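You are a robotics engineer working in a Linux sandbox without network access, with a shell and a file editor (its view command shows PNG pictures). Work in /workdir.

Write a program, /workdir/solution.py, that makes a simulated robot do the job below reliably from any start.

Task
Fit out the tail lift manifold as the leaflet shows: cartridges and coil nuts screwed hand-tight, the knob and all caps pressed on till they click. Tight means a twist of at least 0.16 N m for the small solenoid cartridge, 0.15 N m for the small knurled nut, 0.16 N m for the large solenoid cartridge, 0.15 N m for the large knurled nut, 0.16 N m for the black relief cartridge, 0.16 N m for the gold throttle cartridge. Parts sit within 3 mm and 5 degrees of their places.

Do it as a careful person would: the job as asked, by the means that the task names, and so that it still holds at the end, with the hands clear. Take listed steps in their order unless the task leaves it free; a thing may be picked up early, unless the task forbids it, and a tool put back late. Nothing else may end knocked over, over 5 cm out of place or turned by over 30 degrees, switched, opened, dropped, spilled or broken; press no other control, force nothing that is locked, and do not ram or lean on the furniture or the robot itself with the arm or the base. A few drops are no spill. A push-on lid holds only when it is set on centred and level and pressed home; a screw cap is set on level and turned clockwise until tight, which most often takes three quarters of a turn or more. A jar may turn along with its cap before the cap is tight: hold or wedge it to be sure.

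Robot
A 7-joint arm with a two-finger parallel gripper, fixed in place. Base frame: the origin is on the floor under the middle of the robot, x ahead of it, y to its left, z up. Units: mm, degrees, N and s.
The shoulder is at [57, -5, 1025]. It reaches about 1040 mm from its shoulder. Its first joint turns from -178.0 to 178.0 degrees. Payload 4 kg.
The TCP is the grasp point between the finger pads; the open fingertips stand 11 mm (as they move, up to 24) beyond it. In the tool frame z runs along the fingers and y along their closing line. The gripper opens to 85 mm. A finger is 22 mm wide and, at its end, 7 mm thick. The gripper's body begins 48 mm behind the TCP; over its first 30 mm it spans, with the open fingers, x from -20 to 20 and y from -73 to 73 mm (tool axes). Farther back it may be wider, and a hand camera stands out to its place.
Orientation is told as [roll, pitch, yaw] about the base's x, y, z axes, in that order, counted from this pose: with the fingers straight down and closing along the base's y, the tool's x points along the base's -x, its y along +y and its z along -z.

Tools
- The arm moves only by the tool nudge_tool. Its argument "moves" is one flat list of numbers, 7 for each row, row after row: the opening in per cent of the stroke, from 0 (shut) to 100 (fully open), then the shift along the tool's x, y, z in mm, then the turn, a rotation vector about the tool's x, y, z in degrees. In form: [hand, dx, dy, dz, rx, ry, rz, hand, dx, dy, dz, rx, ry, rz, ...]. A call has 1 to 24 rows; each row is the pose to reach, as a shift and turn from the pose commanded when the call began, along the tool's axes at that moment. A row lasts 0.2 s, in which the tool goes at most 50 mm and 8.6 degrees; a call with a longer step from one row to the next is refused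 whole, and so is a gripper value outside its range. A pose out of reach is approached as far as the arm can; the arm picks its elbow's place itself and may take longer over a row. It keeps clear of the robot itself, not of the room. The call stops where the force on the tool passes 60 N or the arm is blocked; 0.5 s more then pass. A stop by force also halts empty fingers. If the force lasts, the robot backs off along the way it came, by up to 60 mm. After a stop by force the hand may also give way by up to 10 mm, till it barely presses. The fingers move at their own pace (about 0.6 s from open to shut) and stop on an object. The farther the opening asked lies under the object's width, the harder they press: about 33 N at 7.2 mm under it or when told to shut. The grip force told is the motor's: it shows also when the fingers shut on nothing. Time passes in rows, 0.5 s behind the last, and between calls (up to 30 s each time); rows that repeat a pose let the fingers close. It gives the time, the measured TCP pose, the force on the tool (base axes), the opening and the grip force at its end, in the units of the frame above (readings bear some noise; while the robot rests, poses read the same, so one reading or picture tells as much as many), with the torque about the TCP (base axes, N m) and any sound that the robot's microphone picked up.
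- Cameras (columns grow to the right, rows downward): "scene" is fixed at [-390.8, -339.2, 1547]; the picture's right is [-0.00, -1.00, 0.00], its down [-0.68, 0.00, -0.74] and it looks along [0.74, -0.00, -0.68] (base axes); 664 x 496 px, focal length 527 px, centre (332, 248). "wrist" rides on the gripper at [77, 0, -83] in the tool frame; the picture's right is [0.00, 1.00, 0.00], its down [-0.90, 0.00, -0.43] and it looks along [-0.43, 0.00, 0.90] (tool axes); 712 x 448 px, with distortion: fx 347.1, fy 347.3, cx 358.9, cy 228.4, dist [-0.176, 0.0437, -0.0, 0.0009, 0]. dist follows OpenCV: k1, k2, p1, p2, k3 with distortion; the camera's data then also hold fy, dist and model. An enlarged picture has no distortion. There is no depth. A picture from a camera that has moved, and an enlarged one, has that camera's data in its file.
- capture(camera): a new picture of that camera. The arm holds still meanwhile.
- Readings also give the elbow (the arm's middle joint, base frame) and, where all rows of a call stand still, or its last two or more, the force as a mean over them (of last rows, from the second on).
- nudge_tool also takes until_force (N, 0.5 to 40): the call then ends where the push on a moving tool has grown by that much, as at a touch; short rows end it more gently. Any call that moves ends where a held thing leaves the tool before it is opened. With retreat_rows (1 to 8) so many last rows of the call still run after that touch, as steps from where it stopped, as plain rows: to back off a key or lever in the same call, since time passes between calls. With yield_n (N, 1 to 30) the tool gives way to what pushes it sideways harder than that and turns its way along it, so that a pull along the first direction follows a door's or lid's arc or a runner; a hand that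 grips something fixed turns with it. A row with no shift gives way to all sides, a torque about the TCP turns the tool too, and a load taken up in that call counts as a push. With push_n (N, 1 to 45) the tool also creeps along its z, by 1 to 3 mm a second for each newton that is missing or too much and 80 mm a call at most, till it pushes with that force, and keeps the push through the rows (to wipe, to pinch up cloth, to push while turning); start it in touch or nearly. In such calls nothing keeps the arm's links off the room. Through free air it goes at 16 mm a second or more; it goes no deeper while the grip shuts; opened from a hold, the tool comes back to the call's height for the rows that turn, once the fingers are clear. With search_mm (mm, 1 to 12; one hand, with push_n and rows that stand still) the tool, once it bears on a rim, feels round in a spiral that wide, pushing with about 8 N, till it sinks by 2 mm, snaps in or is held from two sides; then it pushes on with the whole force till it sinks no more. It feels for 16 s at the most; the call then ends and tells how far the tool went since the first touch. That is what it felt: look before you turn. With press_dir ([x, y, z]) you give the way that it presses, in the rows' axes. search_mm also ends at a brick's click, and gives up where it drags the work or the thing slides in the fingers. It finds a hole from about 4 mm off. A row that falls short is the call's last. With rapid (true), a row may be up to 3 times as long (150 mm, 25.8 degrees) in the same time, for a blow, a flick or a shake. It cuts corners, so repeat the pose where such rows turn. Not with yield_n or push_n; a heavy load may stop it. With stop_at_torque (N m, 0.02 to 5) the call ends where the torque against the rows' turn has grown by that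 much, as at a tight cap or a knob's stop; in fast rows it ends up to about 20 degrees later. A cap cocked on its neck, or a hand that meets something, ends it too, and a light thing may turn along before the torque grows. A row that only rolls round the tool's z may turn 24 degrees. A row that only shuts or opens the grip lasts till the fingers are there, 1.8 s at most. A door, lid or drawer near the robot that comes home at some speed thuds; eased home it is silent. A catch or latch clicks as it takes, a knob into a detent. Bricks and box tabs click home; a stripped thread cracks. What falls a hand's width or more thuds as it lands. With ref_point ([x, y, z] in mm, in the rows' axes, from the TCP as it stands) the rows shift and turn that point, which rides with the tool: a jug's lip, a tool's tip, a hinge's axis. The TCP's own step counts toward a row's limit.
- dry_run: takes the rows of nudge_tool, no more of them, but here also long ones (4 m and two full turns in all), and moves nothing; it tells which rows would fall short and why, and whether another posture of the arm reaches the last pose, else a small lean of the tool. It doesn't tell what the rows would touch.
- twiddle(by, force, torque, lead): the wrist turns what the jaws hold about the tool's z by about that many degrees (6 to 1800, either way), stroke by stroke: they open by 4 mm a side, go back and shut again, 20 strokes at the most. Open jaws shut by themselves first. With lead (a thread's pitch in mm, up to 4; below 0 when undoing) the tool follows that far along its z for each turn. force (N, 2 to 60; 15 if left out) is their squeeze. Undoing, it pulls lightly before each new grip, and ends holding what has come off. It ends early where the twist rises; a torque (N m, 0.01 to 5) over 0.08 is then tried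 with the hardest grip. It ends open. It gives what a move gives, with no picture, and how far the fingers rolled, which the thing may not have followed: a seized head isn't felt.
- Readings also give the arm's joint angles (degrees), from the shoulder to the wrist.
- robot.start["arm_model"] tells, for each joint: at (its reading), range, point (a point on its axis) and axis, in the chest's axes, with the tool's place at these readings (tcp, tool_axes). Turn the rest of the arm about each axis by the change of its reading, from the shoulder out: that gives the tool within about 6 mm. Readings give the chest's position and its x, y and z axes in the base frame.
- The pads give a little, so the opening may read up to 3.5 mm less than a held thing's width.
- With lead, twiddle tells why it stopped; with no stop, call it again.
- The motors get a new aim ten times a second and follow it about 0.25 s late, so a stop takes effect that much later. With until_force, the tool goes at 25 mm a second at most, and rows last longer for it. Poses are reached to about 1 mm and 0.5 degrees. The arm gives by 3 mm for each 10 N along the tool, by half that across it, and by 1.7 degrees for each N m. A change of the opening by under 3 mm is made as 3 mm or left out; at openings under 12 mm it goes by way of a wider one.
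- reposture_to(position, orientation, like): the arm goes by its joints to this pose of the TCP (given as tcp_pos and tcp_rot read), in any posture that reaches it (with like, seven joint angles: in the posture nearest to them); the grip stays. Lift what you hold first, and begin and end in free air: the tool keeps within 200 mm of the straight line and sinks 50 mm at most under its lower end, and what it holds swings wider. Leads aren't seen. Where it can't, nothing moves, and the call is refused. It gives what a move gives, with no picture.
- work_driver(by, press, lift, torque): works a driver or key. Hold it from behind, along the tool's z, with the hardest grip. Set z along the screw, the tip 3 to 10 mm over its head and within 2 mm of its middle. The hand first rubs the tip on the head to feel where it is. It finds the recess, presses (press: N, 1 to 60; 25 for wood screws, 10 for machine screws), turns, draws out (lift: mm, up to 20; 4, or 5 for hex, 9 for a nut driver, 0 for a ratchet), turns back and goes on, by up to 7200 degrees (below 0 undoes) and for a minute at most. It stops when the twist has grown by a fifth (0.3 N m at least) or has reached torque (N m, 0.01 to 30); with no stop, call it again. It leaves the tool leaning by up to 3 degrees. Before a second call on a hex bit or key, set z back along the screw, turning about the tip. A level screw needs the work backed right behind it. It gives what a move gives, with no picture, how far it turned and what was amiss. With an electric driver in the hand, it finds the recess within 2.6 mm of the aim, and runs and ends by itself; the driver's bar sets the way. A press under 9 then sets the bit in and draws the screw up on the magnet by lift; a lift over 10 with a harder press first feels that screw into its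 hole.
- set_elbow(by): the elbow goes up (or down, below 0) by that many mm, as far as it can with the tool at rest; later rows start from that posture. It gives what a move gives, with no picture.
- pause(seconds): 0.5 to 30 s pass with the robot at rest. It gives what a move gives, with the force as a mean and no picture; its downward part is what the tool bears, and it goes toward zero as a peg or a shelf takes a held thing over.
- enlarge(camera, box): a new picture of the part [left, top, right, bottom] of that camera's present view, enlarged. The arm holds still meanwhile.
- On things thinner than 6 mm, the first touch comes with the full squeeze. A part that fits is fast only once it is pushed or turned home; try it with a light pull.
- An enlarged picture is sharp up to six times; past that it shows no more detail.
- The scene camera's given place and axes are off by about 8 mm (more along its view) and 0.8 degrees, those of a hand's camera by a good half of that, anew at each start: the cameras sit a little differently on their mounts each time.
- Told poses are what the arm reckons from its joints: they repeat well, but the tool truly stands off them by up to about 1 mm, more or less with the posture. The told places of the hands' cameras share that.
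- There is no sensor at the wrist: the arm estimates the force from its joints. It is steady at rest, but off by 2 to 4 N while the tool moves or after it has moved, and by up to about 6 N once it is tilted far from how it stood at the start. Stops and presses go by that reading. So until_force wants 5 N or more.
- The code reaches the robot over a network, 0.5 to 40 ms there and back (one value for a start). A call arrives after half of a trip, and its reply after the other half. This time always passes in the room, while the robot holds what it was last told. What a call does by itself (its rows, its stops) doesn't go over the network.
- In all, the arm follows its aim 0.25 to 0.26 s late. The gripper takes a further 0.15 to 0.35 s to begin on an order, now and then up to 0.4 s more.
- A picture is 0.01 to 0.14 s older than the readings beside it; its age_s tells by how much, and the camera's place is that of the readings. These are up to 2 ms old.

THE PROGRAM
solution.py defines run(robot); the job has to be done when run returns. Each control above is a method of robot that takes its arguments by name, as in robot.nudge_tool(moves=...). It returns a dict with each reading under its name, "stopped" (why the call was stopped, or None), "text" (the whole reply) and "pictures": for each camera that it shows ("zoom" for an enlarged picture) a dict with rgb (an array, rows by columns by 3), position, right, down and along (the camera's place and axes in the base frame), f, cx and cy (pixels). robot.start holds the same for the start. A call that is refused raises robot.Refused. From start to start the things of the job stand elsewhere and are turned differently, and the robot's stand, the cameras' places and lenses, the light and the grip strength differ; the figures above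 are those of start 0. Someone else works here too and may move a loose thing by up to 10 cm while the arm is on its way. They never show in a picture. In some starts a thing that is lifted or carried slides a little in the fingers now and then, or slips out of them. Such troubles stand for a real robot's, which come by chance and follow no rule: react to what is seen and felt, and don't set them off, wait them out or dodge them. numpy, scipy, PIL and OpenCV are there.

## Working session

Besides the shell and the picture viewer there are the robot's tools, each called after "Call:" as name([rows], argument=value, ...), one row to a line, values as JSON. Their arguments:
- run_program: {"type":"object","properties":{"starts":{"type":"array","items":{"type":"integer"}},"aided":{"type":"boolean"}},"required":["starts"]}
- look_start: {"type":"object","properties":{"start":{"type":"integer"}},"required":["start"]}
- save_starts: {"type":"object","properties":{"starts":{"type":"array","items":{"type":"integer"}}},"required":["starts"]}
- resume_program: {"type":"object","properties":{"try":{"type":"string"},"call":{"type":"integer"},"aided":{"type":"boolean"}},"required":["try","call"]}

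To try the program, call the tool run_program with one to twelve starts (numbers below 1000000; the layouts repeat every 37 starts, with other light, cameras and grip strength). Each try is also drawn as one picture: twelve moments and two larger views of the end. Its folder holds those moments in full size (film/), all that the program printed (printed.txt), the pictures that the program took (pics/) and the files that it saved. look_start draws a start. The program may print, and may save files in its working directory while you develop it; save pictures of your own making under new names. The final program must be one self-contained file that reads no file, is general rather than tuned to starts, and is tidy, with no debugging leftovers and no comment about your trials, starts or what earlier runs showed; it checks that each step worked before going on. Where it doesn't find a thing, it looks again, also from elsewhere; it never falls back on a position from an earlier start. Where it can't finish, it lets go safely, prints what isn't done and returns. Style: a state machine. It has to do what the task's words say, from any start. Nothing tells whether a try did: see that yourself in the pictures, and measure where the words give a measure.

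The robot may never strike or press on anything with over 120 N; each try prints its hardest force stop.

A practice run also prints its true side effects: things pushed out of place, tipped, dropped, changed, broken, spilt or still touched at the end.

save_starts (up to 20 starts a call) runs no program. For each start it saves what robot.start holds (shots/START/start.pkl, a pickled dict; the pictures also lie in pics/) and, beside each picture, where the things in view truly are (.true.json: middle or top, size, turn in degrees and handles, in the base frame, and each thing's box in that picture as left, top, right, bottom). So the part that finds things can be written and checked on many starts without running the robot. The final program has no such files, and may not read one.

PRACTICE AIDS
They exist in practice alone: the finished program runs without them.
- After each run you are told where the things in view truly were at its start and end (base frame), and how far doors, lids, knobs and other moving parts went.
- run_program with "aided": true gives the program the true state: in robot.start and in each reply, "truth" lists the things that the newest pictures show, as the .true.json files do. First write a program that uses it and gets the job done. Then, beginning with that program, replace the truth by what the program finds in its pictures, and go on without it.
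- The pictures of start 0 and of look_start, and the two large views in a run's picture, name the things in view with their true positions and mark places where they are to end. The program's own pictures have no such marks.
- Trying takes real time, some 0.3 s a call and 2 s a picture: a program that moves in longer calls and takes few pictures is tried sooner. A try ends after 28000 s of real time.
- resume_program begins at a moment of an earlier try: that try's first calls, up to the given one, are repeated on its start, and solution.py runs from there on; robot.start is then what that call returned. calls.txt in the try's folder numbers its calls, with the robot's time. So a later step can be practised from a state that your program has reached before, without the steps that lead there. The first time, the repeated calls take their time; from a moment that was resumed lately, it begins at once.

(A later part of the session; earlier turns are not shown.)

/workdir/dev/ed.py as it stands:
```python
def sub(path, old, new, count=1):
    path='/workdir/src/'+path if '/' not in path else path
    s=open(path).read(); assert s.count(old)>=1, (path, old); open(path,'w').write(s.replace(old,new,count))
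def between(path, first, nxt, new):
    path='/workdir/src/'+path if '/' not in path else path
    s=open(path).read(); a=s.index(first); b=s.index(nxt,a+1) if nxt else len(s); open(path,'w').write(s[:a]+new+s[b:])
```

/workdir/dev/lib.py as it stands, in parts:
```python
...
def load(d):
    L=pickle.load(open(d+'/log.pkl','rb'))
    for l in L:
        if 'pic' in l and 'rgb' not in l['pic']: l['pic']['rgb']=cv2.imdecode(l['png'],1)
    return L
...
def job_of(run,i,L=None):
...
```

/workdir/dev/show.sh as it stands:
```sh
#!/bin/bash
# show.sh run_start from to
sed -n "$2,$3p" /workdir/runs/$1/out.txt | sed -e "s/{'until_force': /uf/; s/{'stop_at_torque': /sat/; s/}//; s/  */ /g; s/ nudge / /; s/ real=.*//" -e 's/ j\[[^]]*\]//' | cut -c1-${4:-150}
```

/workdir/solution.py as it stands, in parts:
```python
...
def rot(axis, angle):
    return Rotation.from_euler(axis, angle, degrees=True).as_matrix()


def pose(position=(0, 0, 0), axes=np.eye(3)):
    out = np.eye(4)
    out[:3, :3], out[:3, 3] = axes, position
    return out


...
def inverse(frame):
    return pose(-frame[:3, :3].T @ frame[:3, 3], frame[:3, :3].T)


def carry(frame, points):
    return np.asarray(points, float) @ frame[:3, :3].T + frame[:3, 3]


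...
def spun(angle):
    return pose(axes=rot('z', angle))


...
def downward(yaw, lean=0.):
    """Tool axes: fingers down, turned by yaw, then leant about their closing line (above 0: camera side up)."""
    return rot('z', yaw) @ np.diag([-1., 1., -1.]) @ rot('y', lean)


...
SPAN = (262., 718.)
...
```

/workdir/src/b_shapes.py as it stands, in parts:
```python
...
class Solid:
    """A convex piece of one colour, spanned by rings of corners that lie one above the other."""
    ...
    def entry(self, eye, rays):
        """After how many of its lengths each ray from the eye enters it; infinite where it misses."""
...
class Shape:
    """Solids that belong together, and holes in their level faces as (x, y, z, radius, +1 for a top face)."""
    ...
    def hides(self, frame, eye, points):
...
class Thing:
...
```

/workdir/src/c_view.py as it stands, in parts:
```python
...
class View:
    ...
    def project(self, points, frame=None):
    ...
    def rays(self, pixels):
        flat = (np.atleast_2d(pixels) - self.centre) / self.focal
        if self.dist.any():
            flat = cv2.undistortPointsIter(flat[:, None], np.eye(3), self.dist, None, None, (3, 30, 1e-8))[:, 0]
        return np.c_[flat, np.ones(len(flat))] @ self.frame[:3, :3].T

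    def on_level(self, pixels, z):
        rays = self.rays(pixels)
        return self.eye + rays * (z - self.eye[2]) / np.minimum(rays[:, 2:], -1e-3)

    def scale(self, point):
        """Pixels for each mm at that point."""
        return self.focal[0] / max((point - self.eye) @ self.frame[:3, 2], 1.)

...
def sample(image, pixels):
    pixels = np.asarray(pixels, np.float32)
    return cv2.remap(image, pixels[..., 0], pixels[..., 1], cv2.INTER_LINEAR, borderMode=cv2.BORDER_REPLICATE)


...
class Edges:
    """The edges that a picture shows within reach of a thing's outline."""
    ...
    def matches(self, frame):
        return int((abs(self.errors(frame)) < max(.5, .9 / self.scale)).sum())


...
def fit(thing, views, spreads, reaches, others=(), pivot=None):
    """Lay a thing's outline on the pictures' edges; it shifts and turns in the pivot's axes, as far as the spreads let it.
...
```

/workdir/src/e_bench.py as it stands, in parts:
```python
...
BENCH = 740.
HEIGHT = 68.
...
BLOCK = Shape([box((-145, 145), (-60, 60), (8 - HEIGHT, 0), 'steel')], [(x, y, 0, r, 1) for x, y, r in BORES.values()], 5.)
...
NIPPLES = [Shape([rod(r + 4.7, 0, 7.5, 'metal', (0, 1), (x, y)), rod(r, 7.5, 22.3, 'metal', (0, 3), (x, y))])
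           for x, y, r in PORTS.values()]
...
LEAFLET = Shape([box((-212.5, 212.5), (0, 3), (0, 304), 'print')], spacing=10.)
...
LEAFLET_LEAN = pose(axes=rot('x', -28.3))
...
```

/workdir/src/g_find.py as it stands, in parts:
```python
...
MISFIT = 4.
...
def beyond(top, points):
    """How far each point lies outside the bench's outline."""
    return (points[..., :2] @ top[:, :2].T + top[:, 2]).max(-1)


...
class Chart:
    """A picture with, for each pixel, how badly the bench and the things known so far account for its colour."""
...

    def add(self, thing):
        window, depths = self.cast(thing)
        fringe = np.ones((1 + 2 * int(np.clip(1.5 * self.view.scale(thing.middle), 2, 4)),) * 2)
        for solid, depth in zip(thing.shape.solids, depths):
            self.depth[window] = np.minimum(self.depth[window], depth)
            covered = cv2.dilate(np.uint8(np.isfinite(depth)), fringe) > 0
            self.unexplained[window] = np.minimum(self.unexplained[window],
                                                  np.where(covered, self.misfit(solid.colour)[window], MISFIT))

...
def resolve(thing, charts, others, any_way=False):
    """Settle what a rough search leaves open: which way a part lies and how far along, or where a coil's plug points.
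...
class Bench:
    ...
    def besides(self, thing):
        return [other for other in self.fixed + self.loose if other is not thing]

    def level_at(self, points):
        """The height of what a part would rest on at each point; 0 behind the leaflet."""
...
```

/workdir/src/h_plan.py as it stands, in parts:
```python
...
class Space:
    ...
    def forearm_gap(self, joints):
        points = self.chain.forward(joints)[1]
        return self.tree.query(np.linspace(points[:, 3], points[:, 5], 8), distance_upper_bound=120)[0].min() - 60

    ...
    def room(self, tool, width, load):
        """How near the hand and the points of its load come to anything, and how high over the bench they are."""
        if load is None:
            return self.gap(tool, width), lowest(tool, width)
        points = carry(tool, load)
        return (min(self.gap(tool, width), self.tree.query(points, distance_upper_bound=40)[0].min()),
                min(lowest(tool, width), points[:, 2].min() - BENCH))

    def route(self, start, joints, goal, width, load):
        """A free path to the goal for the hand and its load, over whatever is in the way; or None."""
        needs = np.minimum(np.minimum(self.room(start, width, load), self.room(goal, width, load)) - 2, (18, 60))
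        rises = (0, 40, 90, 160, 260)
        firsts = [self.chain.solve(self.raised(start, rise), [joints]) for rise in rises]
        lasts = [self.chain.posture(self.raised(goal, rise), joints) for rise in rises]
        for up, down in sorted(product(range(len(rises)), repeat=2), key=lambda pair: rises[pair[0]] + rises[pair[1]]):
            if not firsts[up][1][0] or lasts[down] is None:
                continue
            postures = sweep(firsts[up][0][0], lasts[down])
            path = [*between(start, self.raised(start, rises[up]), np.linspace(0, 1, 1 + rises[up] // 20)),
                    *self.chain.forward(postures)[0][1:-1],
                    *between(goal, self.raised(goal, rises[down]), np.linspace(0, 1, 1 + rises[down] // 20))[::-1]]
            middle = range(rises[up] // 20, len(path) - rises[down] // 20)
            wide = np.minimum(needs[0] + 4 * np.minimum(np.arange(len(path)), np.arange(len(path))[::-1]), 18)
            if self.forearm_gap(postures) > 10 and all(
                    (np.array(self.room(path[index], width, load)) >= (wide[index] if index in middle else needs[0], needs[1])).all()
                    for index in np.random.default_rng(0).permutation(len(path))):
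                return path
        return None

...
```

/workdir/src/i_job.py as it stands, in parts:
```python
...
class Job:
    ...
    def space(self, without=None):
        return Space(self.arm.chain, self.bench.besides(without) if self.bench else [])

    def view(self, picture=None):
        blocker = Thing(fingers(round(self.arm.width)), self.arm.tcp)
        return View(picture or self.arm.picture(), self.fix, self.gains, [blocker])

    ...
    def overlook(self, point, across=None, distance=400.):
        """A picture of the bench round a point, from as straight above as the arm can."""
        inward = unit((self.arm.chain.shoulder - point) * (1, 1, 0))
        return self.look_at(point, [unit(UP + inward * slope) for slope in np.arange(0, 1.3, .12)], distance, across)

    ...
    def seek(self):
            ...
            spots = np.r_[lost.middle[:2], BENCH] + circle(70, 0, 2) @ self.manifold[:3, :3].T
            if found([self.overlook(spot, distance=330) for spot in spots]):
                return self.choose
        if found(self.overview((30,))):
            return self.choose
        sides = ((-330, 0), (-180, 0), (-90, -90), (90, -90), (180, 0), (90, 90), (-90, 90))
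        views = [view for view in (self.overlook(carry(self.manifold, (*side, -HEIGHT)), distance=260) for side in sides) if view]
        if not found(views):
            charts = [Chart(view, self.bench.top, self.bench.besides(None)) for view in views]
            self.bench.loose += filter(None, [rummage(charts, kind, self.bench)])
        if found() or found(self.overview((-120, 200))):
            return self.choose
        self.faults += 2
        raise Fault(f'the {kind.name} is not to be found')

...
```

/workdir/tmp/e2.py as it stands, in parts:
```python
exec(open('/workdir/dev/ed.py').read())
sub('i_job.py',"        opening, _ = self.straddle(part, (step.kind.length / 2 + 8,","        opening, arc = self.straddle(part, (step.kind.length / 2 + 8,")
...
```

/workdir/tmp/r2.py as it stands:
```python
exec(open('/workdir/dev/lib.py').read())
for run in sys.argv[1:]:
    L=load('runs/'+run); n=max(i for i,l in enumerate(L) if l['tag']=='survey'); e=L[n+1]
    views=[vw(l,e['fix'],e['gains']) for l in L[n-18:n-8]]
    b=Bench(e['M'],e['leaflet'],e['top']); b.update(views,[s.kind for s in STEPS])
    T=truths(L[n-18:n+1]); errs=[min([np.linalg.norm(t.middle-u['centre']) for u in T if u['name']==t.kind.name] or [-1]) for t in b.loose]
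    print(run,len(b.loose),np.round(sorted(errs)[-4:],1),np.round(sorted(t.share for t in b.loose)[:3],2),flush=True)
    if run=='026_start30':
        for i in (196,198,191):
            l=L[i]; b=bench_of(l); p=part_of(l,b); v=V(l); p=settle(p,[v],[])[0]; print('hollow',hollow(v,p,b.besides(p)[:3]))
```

```bash
cd /workdir; export OMP_NUM_THREADS=1 OPENBLAS_NUM_THREADS=1; T=1 python dev/pics.py tmp/a.png 026_start24:131,133,173,175 026_start30:106,108; dev/show.sh 026_start24 560 578; dev/show.sh 026_start24 870 918 | grep -v "fit meas"
```

```text
131 gold throttle cartridge belief [ 307.7  -246.26  752.77] [([308.0, -246.0, 753.0], -52.0, 79)]
133 gold throttle cartridge belief [ 307.7  -246.26  752.77] [([359.0, -395.0, 857.0], 112.0, 5)]
173 large solenoid cartridge belief [ 501.77 -351.66  757.77] [([224.0, -593.0, 771.0], 172.0, 114)]
175 large solenoid cartridge belief [ 501.77 -351.66  757.77] [([221.0, -593.0, 770.0], -98.0, 114)]
106 large solenoid cartridge belief [824.15 -96.34 758.74] [([199.0, -482.0, 793.0], -164.0, 91)]
108 large solenoid cartridge belief [ 198.47 -481.    758.  ] [([210.0, -479.0, 758.0], -164.0, 90)]
 c437 765s pause n0 p[ 53.21 -141.65 29.5 ] w77.1 F[-1.4 0.3 1.8] T-0.16 
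 pic 129
 pic 130
 fit settle/approach [ 0.17 0.24 -1. -0. 0.14 0.11] share 0.81
 fit settle/approach [-0.08 -0.15 -0.29 0. -0. -0.04] share 0.78
TAKE gold throttle cartridge at FC t=765
 c440 770s n1 p[ 53.21 -141.65 29.4 ] w47.4 F[-1.3 0.3 1.8] T-0.16 
 c441 771s n4 p[ 51.94 -134.02 0.3 ] w47.4 F[-0.9 -0.9 3.2] T0.1 
 c442 773s n7 uf8 p[ 53.08 -125.96 -31. ] w47.4 F[-1.9 -0.3 1.9] T-0.14 
 pic 131
 fit settle/take [-0.32 0.35 -0.96 -0. -0.32 -0.12] share 0.80
 fit settle/take [-0.19 -0.2 -0.23 -0. 0. -0.01] share 0.66
 c444 775s n3 uf7 p[ 52.31 -124.61 -34.3 ] w47.4 F[-1.6 -0.7 1.2] T-0.07 
 c445 777s n1 p[ 53.23 -123.98 -33.3 ] w28.5 F[-1.4 -1.4 3. ] T-0.05 
 c446 778s n2 uf20 p[ 52.66 -126.8 -27.2 ] w28.2 F[-0.8 -0.7 -2.2] T-0.19 
 c447 779s n2 p[ 52.37 -131.9 -9.8 ] w28.2 F[ 0.2 -0.6 -0.4] T-0.16 
CARRY_OVER gold throttle cartridge at FC t=779
 lane (67, 140) 0.4s
 c448 785s n24 p[207.06 87.67 5.1 ] w28.2 F[-3.4 0.9 -0.5] T-0.43 
 c633 1415s n1 p[-96.49 20.47 28.8 ] w30.1 F[-0.6 -2.3 0.7] T-0.07 
 c634 1416s n24 sat0.42 p[-98.25 20.12 28.6 ] w30.7 F[-1.3 -2.1 0.5] T-0.06 STOP 3: the torque grew by the amount asked 
 c635 1418s n1 p[-98.11 20.12 28.6 ] w40.6 F[-0.7 -2.2 0.7] T0.01 
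 c636 1419s n1 p[-98.11 20.12 28.6 ] w40.6 F[-0.7 -2.2 0.7] T0.01 
 c637 1421s n7 p[-98.25 20.26 116.9 ] w40.6 F[-0.8 -0.2 0. ] T-0.14 
INSPECT small solenoid cartridge at SV1 t=1421
 c638 1422s n1 p[-98.25 20.26 116.5 ] w85.1 F[-0.7 -0.2 -0.1] T-0.14 
 pic 167
 fit sighted/gauge [-0.38 -0.1 0.49 0.01 -0. -0.01] share 0.94
 pic 168
 gauge [ 0.21 0.32 -0.8 0.17 0. ] proof True 
CHOOSE large solenoid cartridge at SV2 t=1422
MAKE_ROOM large solenoid cartridge at SV2 t=1422
 plan large solenoid cartridge at [-26.17 93.19 -50.1 ] tilt 91 tooltilt 15 phi 90 tip [3.38 0.91 4. ] w 25 open 41 cost 45.9 aside True
APPROACH large solenoid cartridge at SV2 t=1422
 c641 1435s n22 p[ 27.84 121.41 34.3 ] w71.0 F[ 0.1 -1. 0.8] T-0.19 
 c642 1436s pause n0 p[ 27.63 121.34 34.3 ] w71.0 F[ 0.1 -1. 0.9] T-0.2 
 pic 169
 pic 170
 fit settle/approach [ 0.15 0.07 -0.03 0. 0.01 -0.03] share 0.72
 fit settle/approach [ 0.02 0.01 -0.03 0. -0. -0.01] share 0.72
TAKE large solenoid cartridge at SV2 t=1436
 c645 1442s n1 p[ 27.63 121.34 34.2 ] w41.3 F[ 0. -1.1 0.8] T-0.18 
 c646 1443s n4 p[ 27.97 114.2 5. ] w41.3 F[ 0.3 -1.6 1.6] T-0.04 
 c647 1445s n7 uf8 p[ 28.67 105.01 -26.7 ] w41.3 F[-0.3 -1.9 2.5] T-0.13 
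 pic 171
 fit settle/take [-0.1 0.28 0.18 0. -0.24 -0.13] share 0.56
 fit settle/take [ 0.16 0.07 0.01 -0. -0. -0.12] share 0.59
 c649 1447s n3 uf7 p[ 28.67 104.44 -29.2 ] w41.3 F[-0.1 -1.5 2.5] T-0.07 
 c650 1448s n1 p[ 28.74 104.37 -29. ] w24.0 F[-0.5 -1.4 2.5] T-0.08 
 c651 1450s n2 uf20 p[ 29.03 106.07 -21.9 ] w24.0 F[ 0.5 0.9 -3.3] T-0.2 
 c652 1451s n2 p[ 28.82 111.23 -5. ] w24.0 F[-0.9 -0.7 -2.6] T-0.42 
CARRY_OVER large solenoid cartridge at SV2 t=1451
 lane (37, 71) 0.2s
 c653 1457s n24 p[391.75 84.4 2.8 ] w24.0 F[ 0.4 -2. -1.9] T0.01 
 c654 1458s pause n0 p[391.47 84.4 2.6 ] w24.0 F[ 0.3 -2.3 -1.3] T0.01 
 pic 172
 pic 173
```

View /workdir/tmp/a.png

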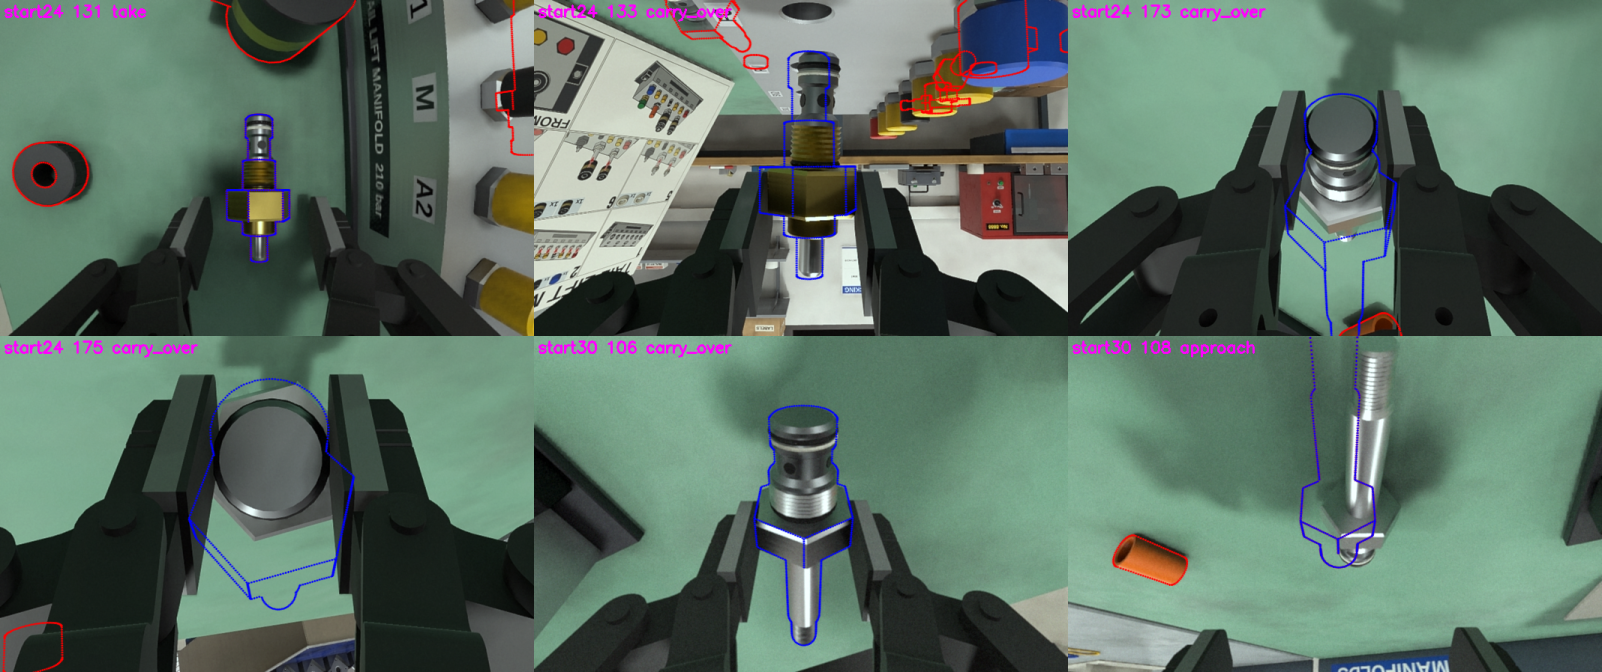

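```bash
cd /workdir; awk 'length>126 {print FILENAME":"FNR": "$0}' src/*.py
```

```text
src/b_shapes.py:30:         planes, flat = np.float32(self.normals) / np.where(abs(gap) < 1e-4, 1e-4, gap)[:, None], np.float32(rays.reshape(-1, 3).T)
src/c_view.py:153:     return sum(3 * edges.matches(thing.frame) - edges.count for edges in (Edges(view, thing, 1, others) for view in views)) / 2
src/e_bench.py:20: LEAFLET_STAND = Shape([Solid([[(-212.5, y, z), (212.5, y, z), (212.5, 150, z), (-212.5, 150, z)] for y, z in ((3, 0), (146, 266))],
src/e_bench.py:50:         _, share = fit(Thing(BLOCK, frame), [view], (12, 12, 5, .5, .5, 2), (10, 5, 3, 1.5), [Thing(s, frame) for s in NIPPLES])
src/e_bench.py:104:     sheet, _ = fit(Thing(LEAFLET, foot @ LEAFLET_LEAN), views, (12, 4, 0, 0, 0, 2), (14, 7, 3), [Thing(BLOCK, manifold)], foot)
src/g_find.py:112:         return window, [cv2.resize(solid.entry(eye, rays), None, fx=step, fy=step, interpolation=cv2.INTER_NEAREST)[:height, :width]
src/g_find.py:131:         return np.array([(self.unexplained[window] - wrong)[seen].sum() / MISFIT, seen.sum()]) / self.view.scale(thing.middle) ** 2
src/g_find.py:162:         sizes = [area / self.view.scale(spot) ** 2 for area, spot in zip(stats[1:, 4], self.view.on_level(centres[1:], BENCH + 15))]
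src/g_find.py:234:     logs = np.log(sample(view.rgb, view.project([carry(frame, spots) for frame in frames])) + 20).reshape(len(frames), 2, 2, -1, 3)
src/h_plan.py:237:                     (np.array(self.room(path[index], width, load)) >= (wide[index] if index in middle else needs[0], needs[1])).all()
src/h_plan.py:244:         spots = np.array(list(product(*(np.arange(min(ends) - 200, max(ends) + 200, step) for ends in zip(start[:2], goal[:2])))))
src/h_plan.py:281:             over, under = ((excess - .8 * apart).max(1).clip(0) for excess in (stretch - SPAN[1] + 22, SPAN[0] + 22 - stretch))
src/h_plan.py:319:                     - np.linalg.norm(shift) / 6 - max(abs(reach - 520) - 130, 0) / 2 - max(beyond(top, crown + shift) + 70, 0))
src/i_job.py:245:         views = [view for view in (self.overlook(carry(self.manifold, (*side, -HEIGHT)), distance=260) for side in sides) if view]
src/i_job.py:346:                 - np.linalg.norm(spots - self.part.middle, axis=1) / 40 - 200 * (self.bench.level_at(spots) != BENCH)).argmax()
src/i_job.py:376:         if (abs(change[:3]).max() < 15 and abs(change[3:]).max() < 8 and lift < 1.5 and (part.sure or part.kind.family != 'cap')
src/i_job.py:394:         ways.sort(key=lambda way: np.any([t.shape.hides(t.frame, part.middle + 200 * way, rims) for t in others], 0).sum() // 4)
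src/i_job.py:401:         part.frame = resolve(part, [Chart(picture, self.bench.top, others) for picture in (view, close)], others, True)[0].frame
src/i_job.py:443:             seen, spread = Thing(kind.shape, pivot @ pose(axes=rot('y', swing)) @ inverse(pivot) @ guess.frame, kind), reach / 1.5
src/i_job.py:448:                 seen, _ = max((fit(Thing(kind.shape, seen.frame @ spun(spin), kind), [close], (.1, .1, .1, 0, 0, 5), (2, 1), (),
src/i_job.py:700:         firsts, seconds = ((-.15, 0, .15, .3, .5), (.3, .5, -.3)) if part.kind.family == 'coil' else ((1, .6, .3), (.3, 0, .6))
```

```bash
cd /workdir; export OMP_NUM_THREADS=1 OPENBLAS_NUM_THREADS=1; python - <<'E'
exec(open('dev/ed.py').read())
sub('b_shapes.py',"        planes, flat = np.float32(self.normals) / np.where(abs(gap) < 1e-4, 1e-4, gap)[:, None], np.float32(rays.reshape(-1, 3).T)\n",
"        planes = np.float32(self.normals) / np.where(abs(gap) < 1e-4, 1e-4, gap)[:, None]\n        flat = np.float32(rays.reshape(-1, 3).T)\n")
sub('c_view.py',"    return sum(3 * edges.matches(thing.frame) - edges.count for edges in (Edges(view, thing, 1, others) for view in views)) / 2",
"    found = [Edges(view, thing, 1, others) for view in views]\n    return sum(3 * edges.matches(thing.frame) - edges.count for edges in found) / 2")
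between('e_bench.py',"LEAFLET_STAND = ","LEAFLET_LEAN","""LEAFLET_STAND = Shape([Solid([[(-212.5, y, z), (212.5, y, z), (212.5, 150, z), (-212.5, 150, z)]
                              for y, z in ((3, 0), (146, 266))], 'print')], spacing=14.)
""")
sub('e_bench.py',"        _, share = fit(Thing(BLOCK, frame), [view], (12, 12, 5, .5, .5, 2), (10, 5, 3, 1.5), [Thing(s, frame) for s in NIPPLES])",
"        nipples = [Thing(shape, frame) for shape in NIPPLES]\n        _, share = fit(Thing(BLOCK, frame), [view], (12, 12, 5, .5, .5, 2), (10, 5, 3, 1.5), nipples)")
sub('e_bench.py',"    sheet, _ = fit(Thing(LEAFLET, foot @ LEAFLET_LEAN), views, (12, 4, 0, 0, 0, 2), (14, 7, 3), [Thing(BLOCK, manifold)], foot)",
"    sheet = Thing(LEAFLET, foot @ LEAFLET_LEAN)\n    sheet, _ = fit(sheet, views, (12, 4, 0, 0, 0, 2), (14, 7, 3), [Thing(BLOCK, manifold)], foot)")
between('g_find.py',"        return window, [cv2.resize","\n    def add(","""        depths = [solid.entry(eye, rays) for solid in thing.shape.solids]
        return window, [depth.repeat(step, 0).repeat(step, 1)[:height, :width] for depth in depths]
""")
sub('g_find.py',"        return np.array([(self.unexplained[window] - wrong)[seen].sum() / MISFIT, seen.sum()]) / self.view.scale(thing.middle) ** 2",
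"        gain = (self.unexplained[window] - wrong)[seen].sum() / MISFIT\n        return np.array([gain, seen.sum()]) / self.view.scale(thing.middle) ** 2")
sub('g_find.py',"        sizes = [area / self.view.scale(spot) ** 2 for area, spot in zip(stats[1:, 4], self.view.on_level(centres[1:], BENCH + 15))]",
"        spots = self.view.on_level(centres[1:], BENCH + 15)\n        sizes = [area / self.view.scale(spot) ** 2 for area, spot in zip(stats[1:, 4], spots)]")
sub('g_find.py',"    logs = np.log(sample(view.rgb, view.project([carry(frame, spots) for frame in frames])) + 20).reshape(len(frames), 2, 2, -1, 3)",
"    pixels = view.project([carry(frame, spots) for frame in frames])\n    logs = np.log(sample(view.rgb, pixels) + 20).reshape(len(frames), 2, 2, -1, 3)")
between('h_plan.py',"            middle = range(rises[up] // 20","                return path\n","""            gaps = np.full(len(path), needs[0])
            middle = np.arange(rises[up] // 20, len(path) - rises[down] // 20)
            gaps[middle] = np.minimum(needs[0] + 4 * np.minimum(middle, len(path) - 1 - middle), 18)
            if self.forearm_gap(postures) > 10 and all(
                    (np.array(self.room(path[index], width, load)) >= (gaps[index], needs[1])).all()
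                    for index in np.random.default_rng(0).permutation(len(path))):
""")
sub('h_plan.py',"        spots = np.array(list(product(*(np.arange(min(ends) - 200, max(ends) + 200, step) for ends in zip(start[:2], goal[:2])))))",
"        xs, ys = (np.arange(min(ends) - 200, max(ends) + 200, step) for ends in zip(start[:2], goal[:2]))\n        spots = np.array(list(product(xs, ys)))")
sub('h_plan.py',"            over, under = ((excess - .8 * apart).max(1).clip(0) for excess in (stretch - SPAN[1] + 22, SPAN[0] + 22 - stretch))",
"            over, under = ((excess + 22 - .8 * apart).max(1).clip(0) for excess in (stretch - SPAN[1], SPAN[0] - stretch))")
sub('h_plan.py',"                    - np.linalg.norm(shift) / 6 - max(abs(reach - 520) - 130, 0) / 2 - max(beyond(top, crown + shift) + 70, 0))",
"                    - np.linalg.norm(shift) / 6 - max(abs(reach - 520) - 130, 0) / 2\n                    - max(beyond(top, crown + shift) + 70, 0))")
sub('i_job.py',"        views = [view for view in (self.overlook(carry(self.manifold, (*side, -HEIGHT)), distance=260) for side in sides) if view]",
"        views = [self.overlook(carry(self.manifold, (*side, -HEIGHT)), distance=260) for side in sides]")
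sub('i_job.py',"self.bench.besides(None)) for view in views]","self.bench.besides(None)) for view in views if view]")
sub('i_job.py',"                - np.linalg.norm(spots - self.part.middle, axis=1) / 40 - 200 * (self.bench.level_at(spots) != BENCH)).argmax()",
"                - np.linalg.norm(spots - self.part.middle, axis=1) / 40\n                - 200 * (self.bench.level_at(spots) != BENCH)).argmax()")
sub('i_job.py',"""        if (abs(change[:3]).max() < 15 and abs(change[3:]).max() < 8 and lift < 1.5 and (part.sure or part.kind.family != 'cap')
                and self.space()""","""        if (abs(change[:3]).max() < 15 and abs(change[3:]).max() < 8 and lift < 1.5
                and (part.sure or part.kind.family != 'cap') and self.space()""")
sub('i_job.py',"        ways.sort(key=lambda way: np.any([t.shape.hides(t.frame, part.middle + 200 * way, rims) for t in others], 0).sum() // 4)",
"        ways.sort(key=lambda way: np.any([other.shape.hides(other.frame, part.middle + 200 * way, rims)\n                                          for other in others], 0).sum() // 4)")
sub('i_job.py',"        part.frame = resolve(part, [Chart(picture, self.bench.top, others) for picture in (view, close)], others, True)[0].frame",
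"        charts = [Chart(picture, self.bench.top, others) for picture in (view, close)]\n        part.frame = resolve(part, charts, others, True)[0].frame")
sub('i_job.py',"            seen, spread = Thing(kind.shape, pivot @ pose(axes=rot('y', swing)) @ inverse(pivot) @ guess.frame, kind), reach / 1.5\n",
"            seen = Thing(kind.shape, pivot @ pose(axes=rot('y', swing)) @ inverse(pivot) @ guess.frame, kind)\n            spread = reach / 1.5\n")
sub('i_job.py',"""                seen, _ = max((fit(Thing(kind.shape, seen.frame @ spun(spin), kind), [close], (.1, .1, .1, 0, 0, 5), (2, 1), (),
                                   seen.frame) for spin in (0, 20, -20)), key=lambda result: result[1])""",
"""                turned = [Thing(kind.shape, seen.frame @ spun(spin), kind) for spin in (0, 20, -20)]
                seen, _ = max((fit(thing, [close], (.1, .1, .1, 0, 0, 5), (2, 1), (), seen.frame) for thing in turned),
                              key=lambda result: result[1])""")
sub('i_job.py',"""        firsts, seconds = ((-.15, 0, .15, .3, .5), (.3, .5, -.3)) if part.kind.family == 'coil' else ((1, .6, .3), (.3, 0, .6))
        for slopes in (firsts, seconds):""","""        from_above = part.kind.family == 'coil'
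        for slopes in ((-.15, 0, .15, .3, .5), (.3, .5, -.3)) if from_above else ((1, .6, .3), (.3, 0, .6)):""")
E
dev/build.sh; awk 'length>126' solution.py | wc -l; python tmp/r2.py 026_start20; cat > tmp/r3.py <<'E'
exec(open('/workdir/dev/lib.py').read())
L=load('runs/026_start20')
for i in (25,40,60,100):
    J=job_of('026_start20',i,L); sp=J.space(); g=pose(carry(J.manifold,(-200,-100,60)),downward(30))
    p=sp.route(J.arm.tcp,J.arm.joints,g,60,None); print(p and len(p))
E
python tmp/r3.py; cp -r src src_027
```

```text
unused []
unknown attrs set()
2457 solution.py
0
026_start20 19 [  2.3   2.5  58.4 132.3] [0.53 0.57 0.65]
67
64
68
72
```

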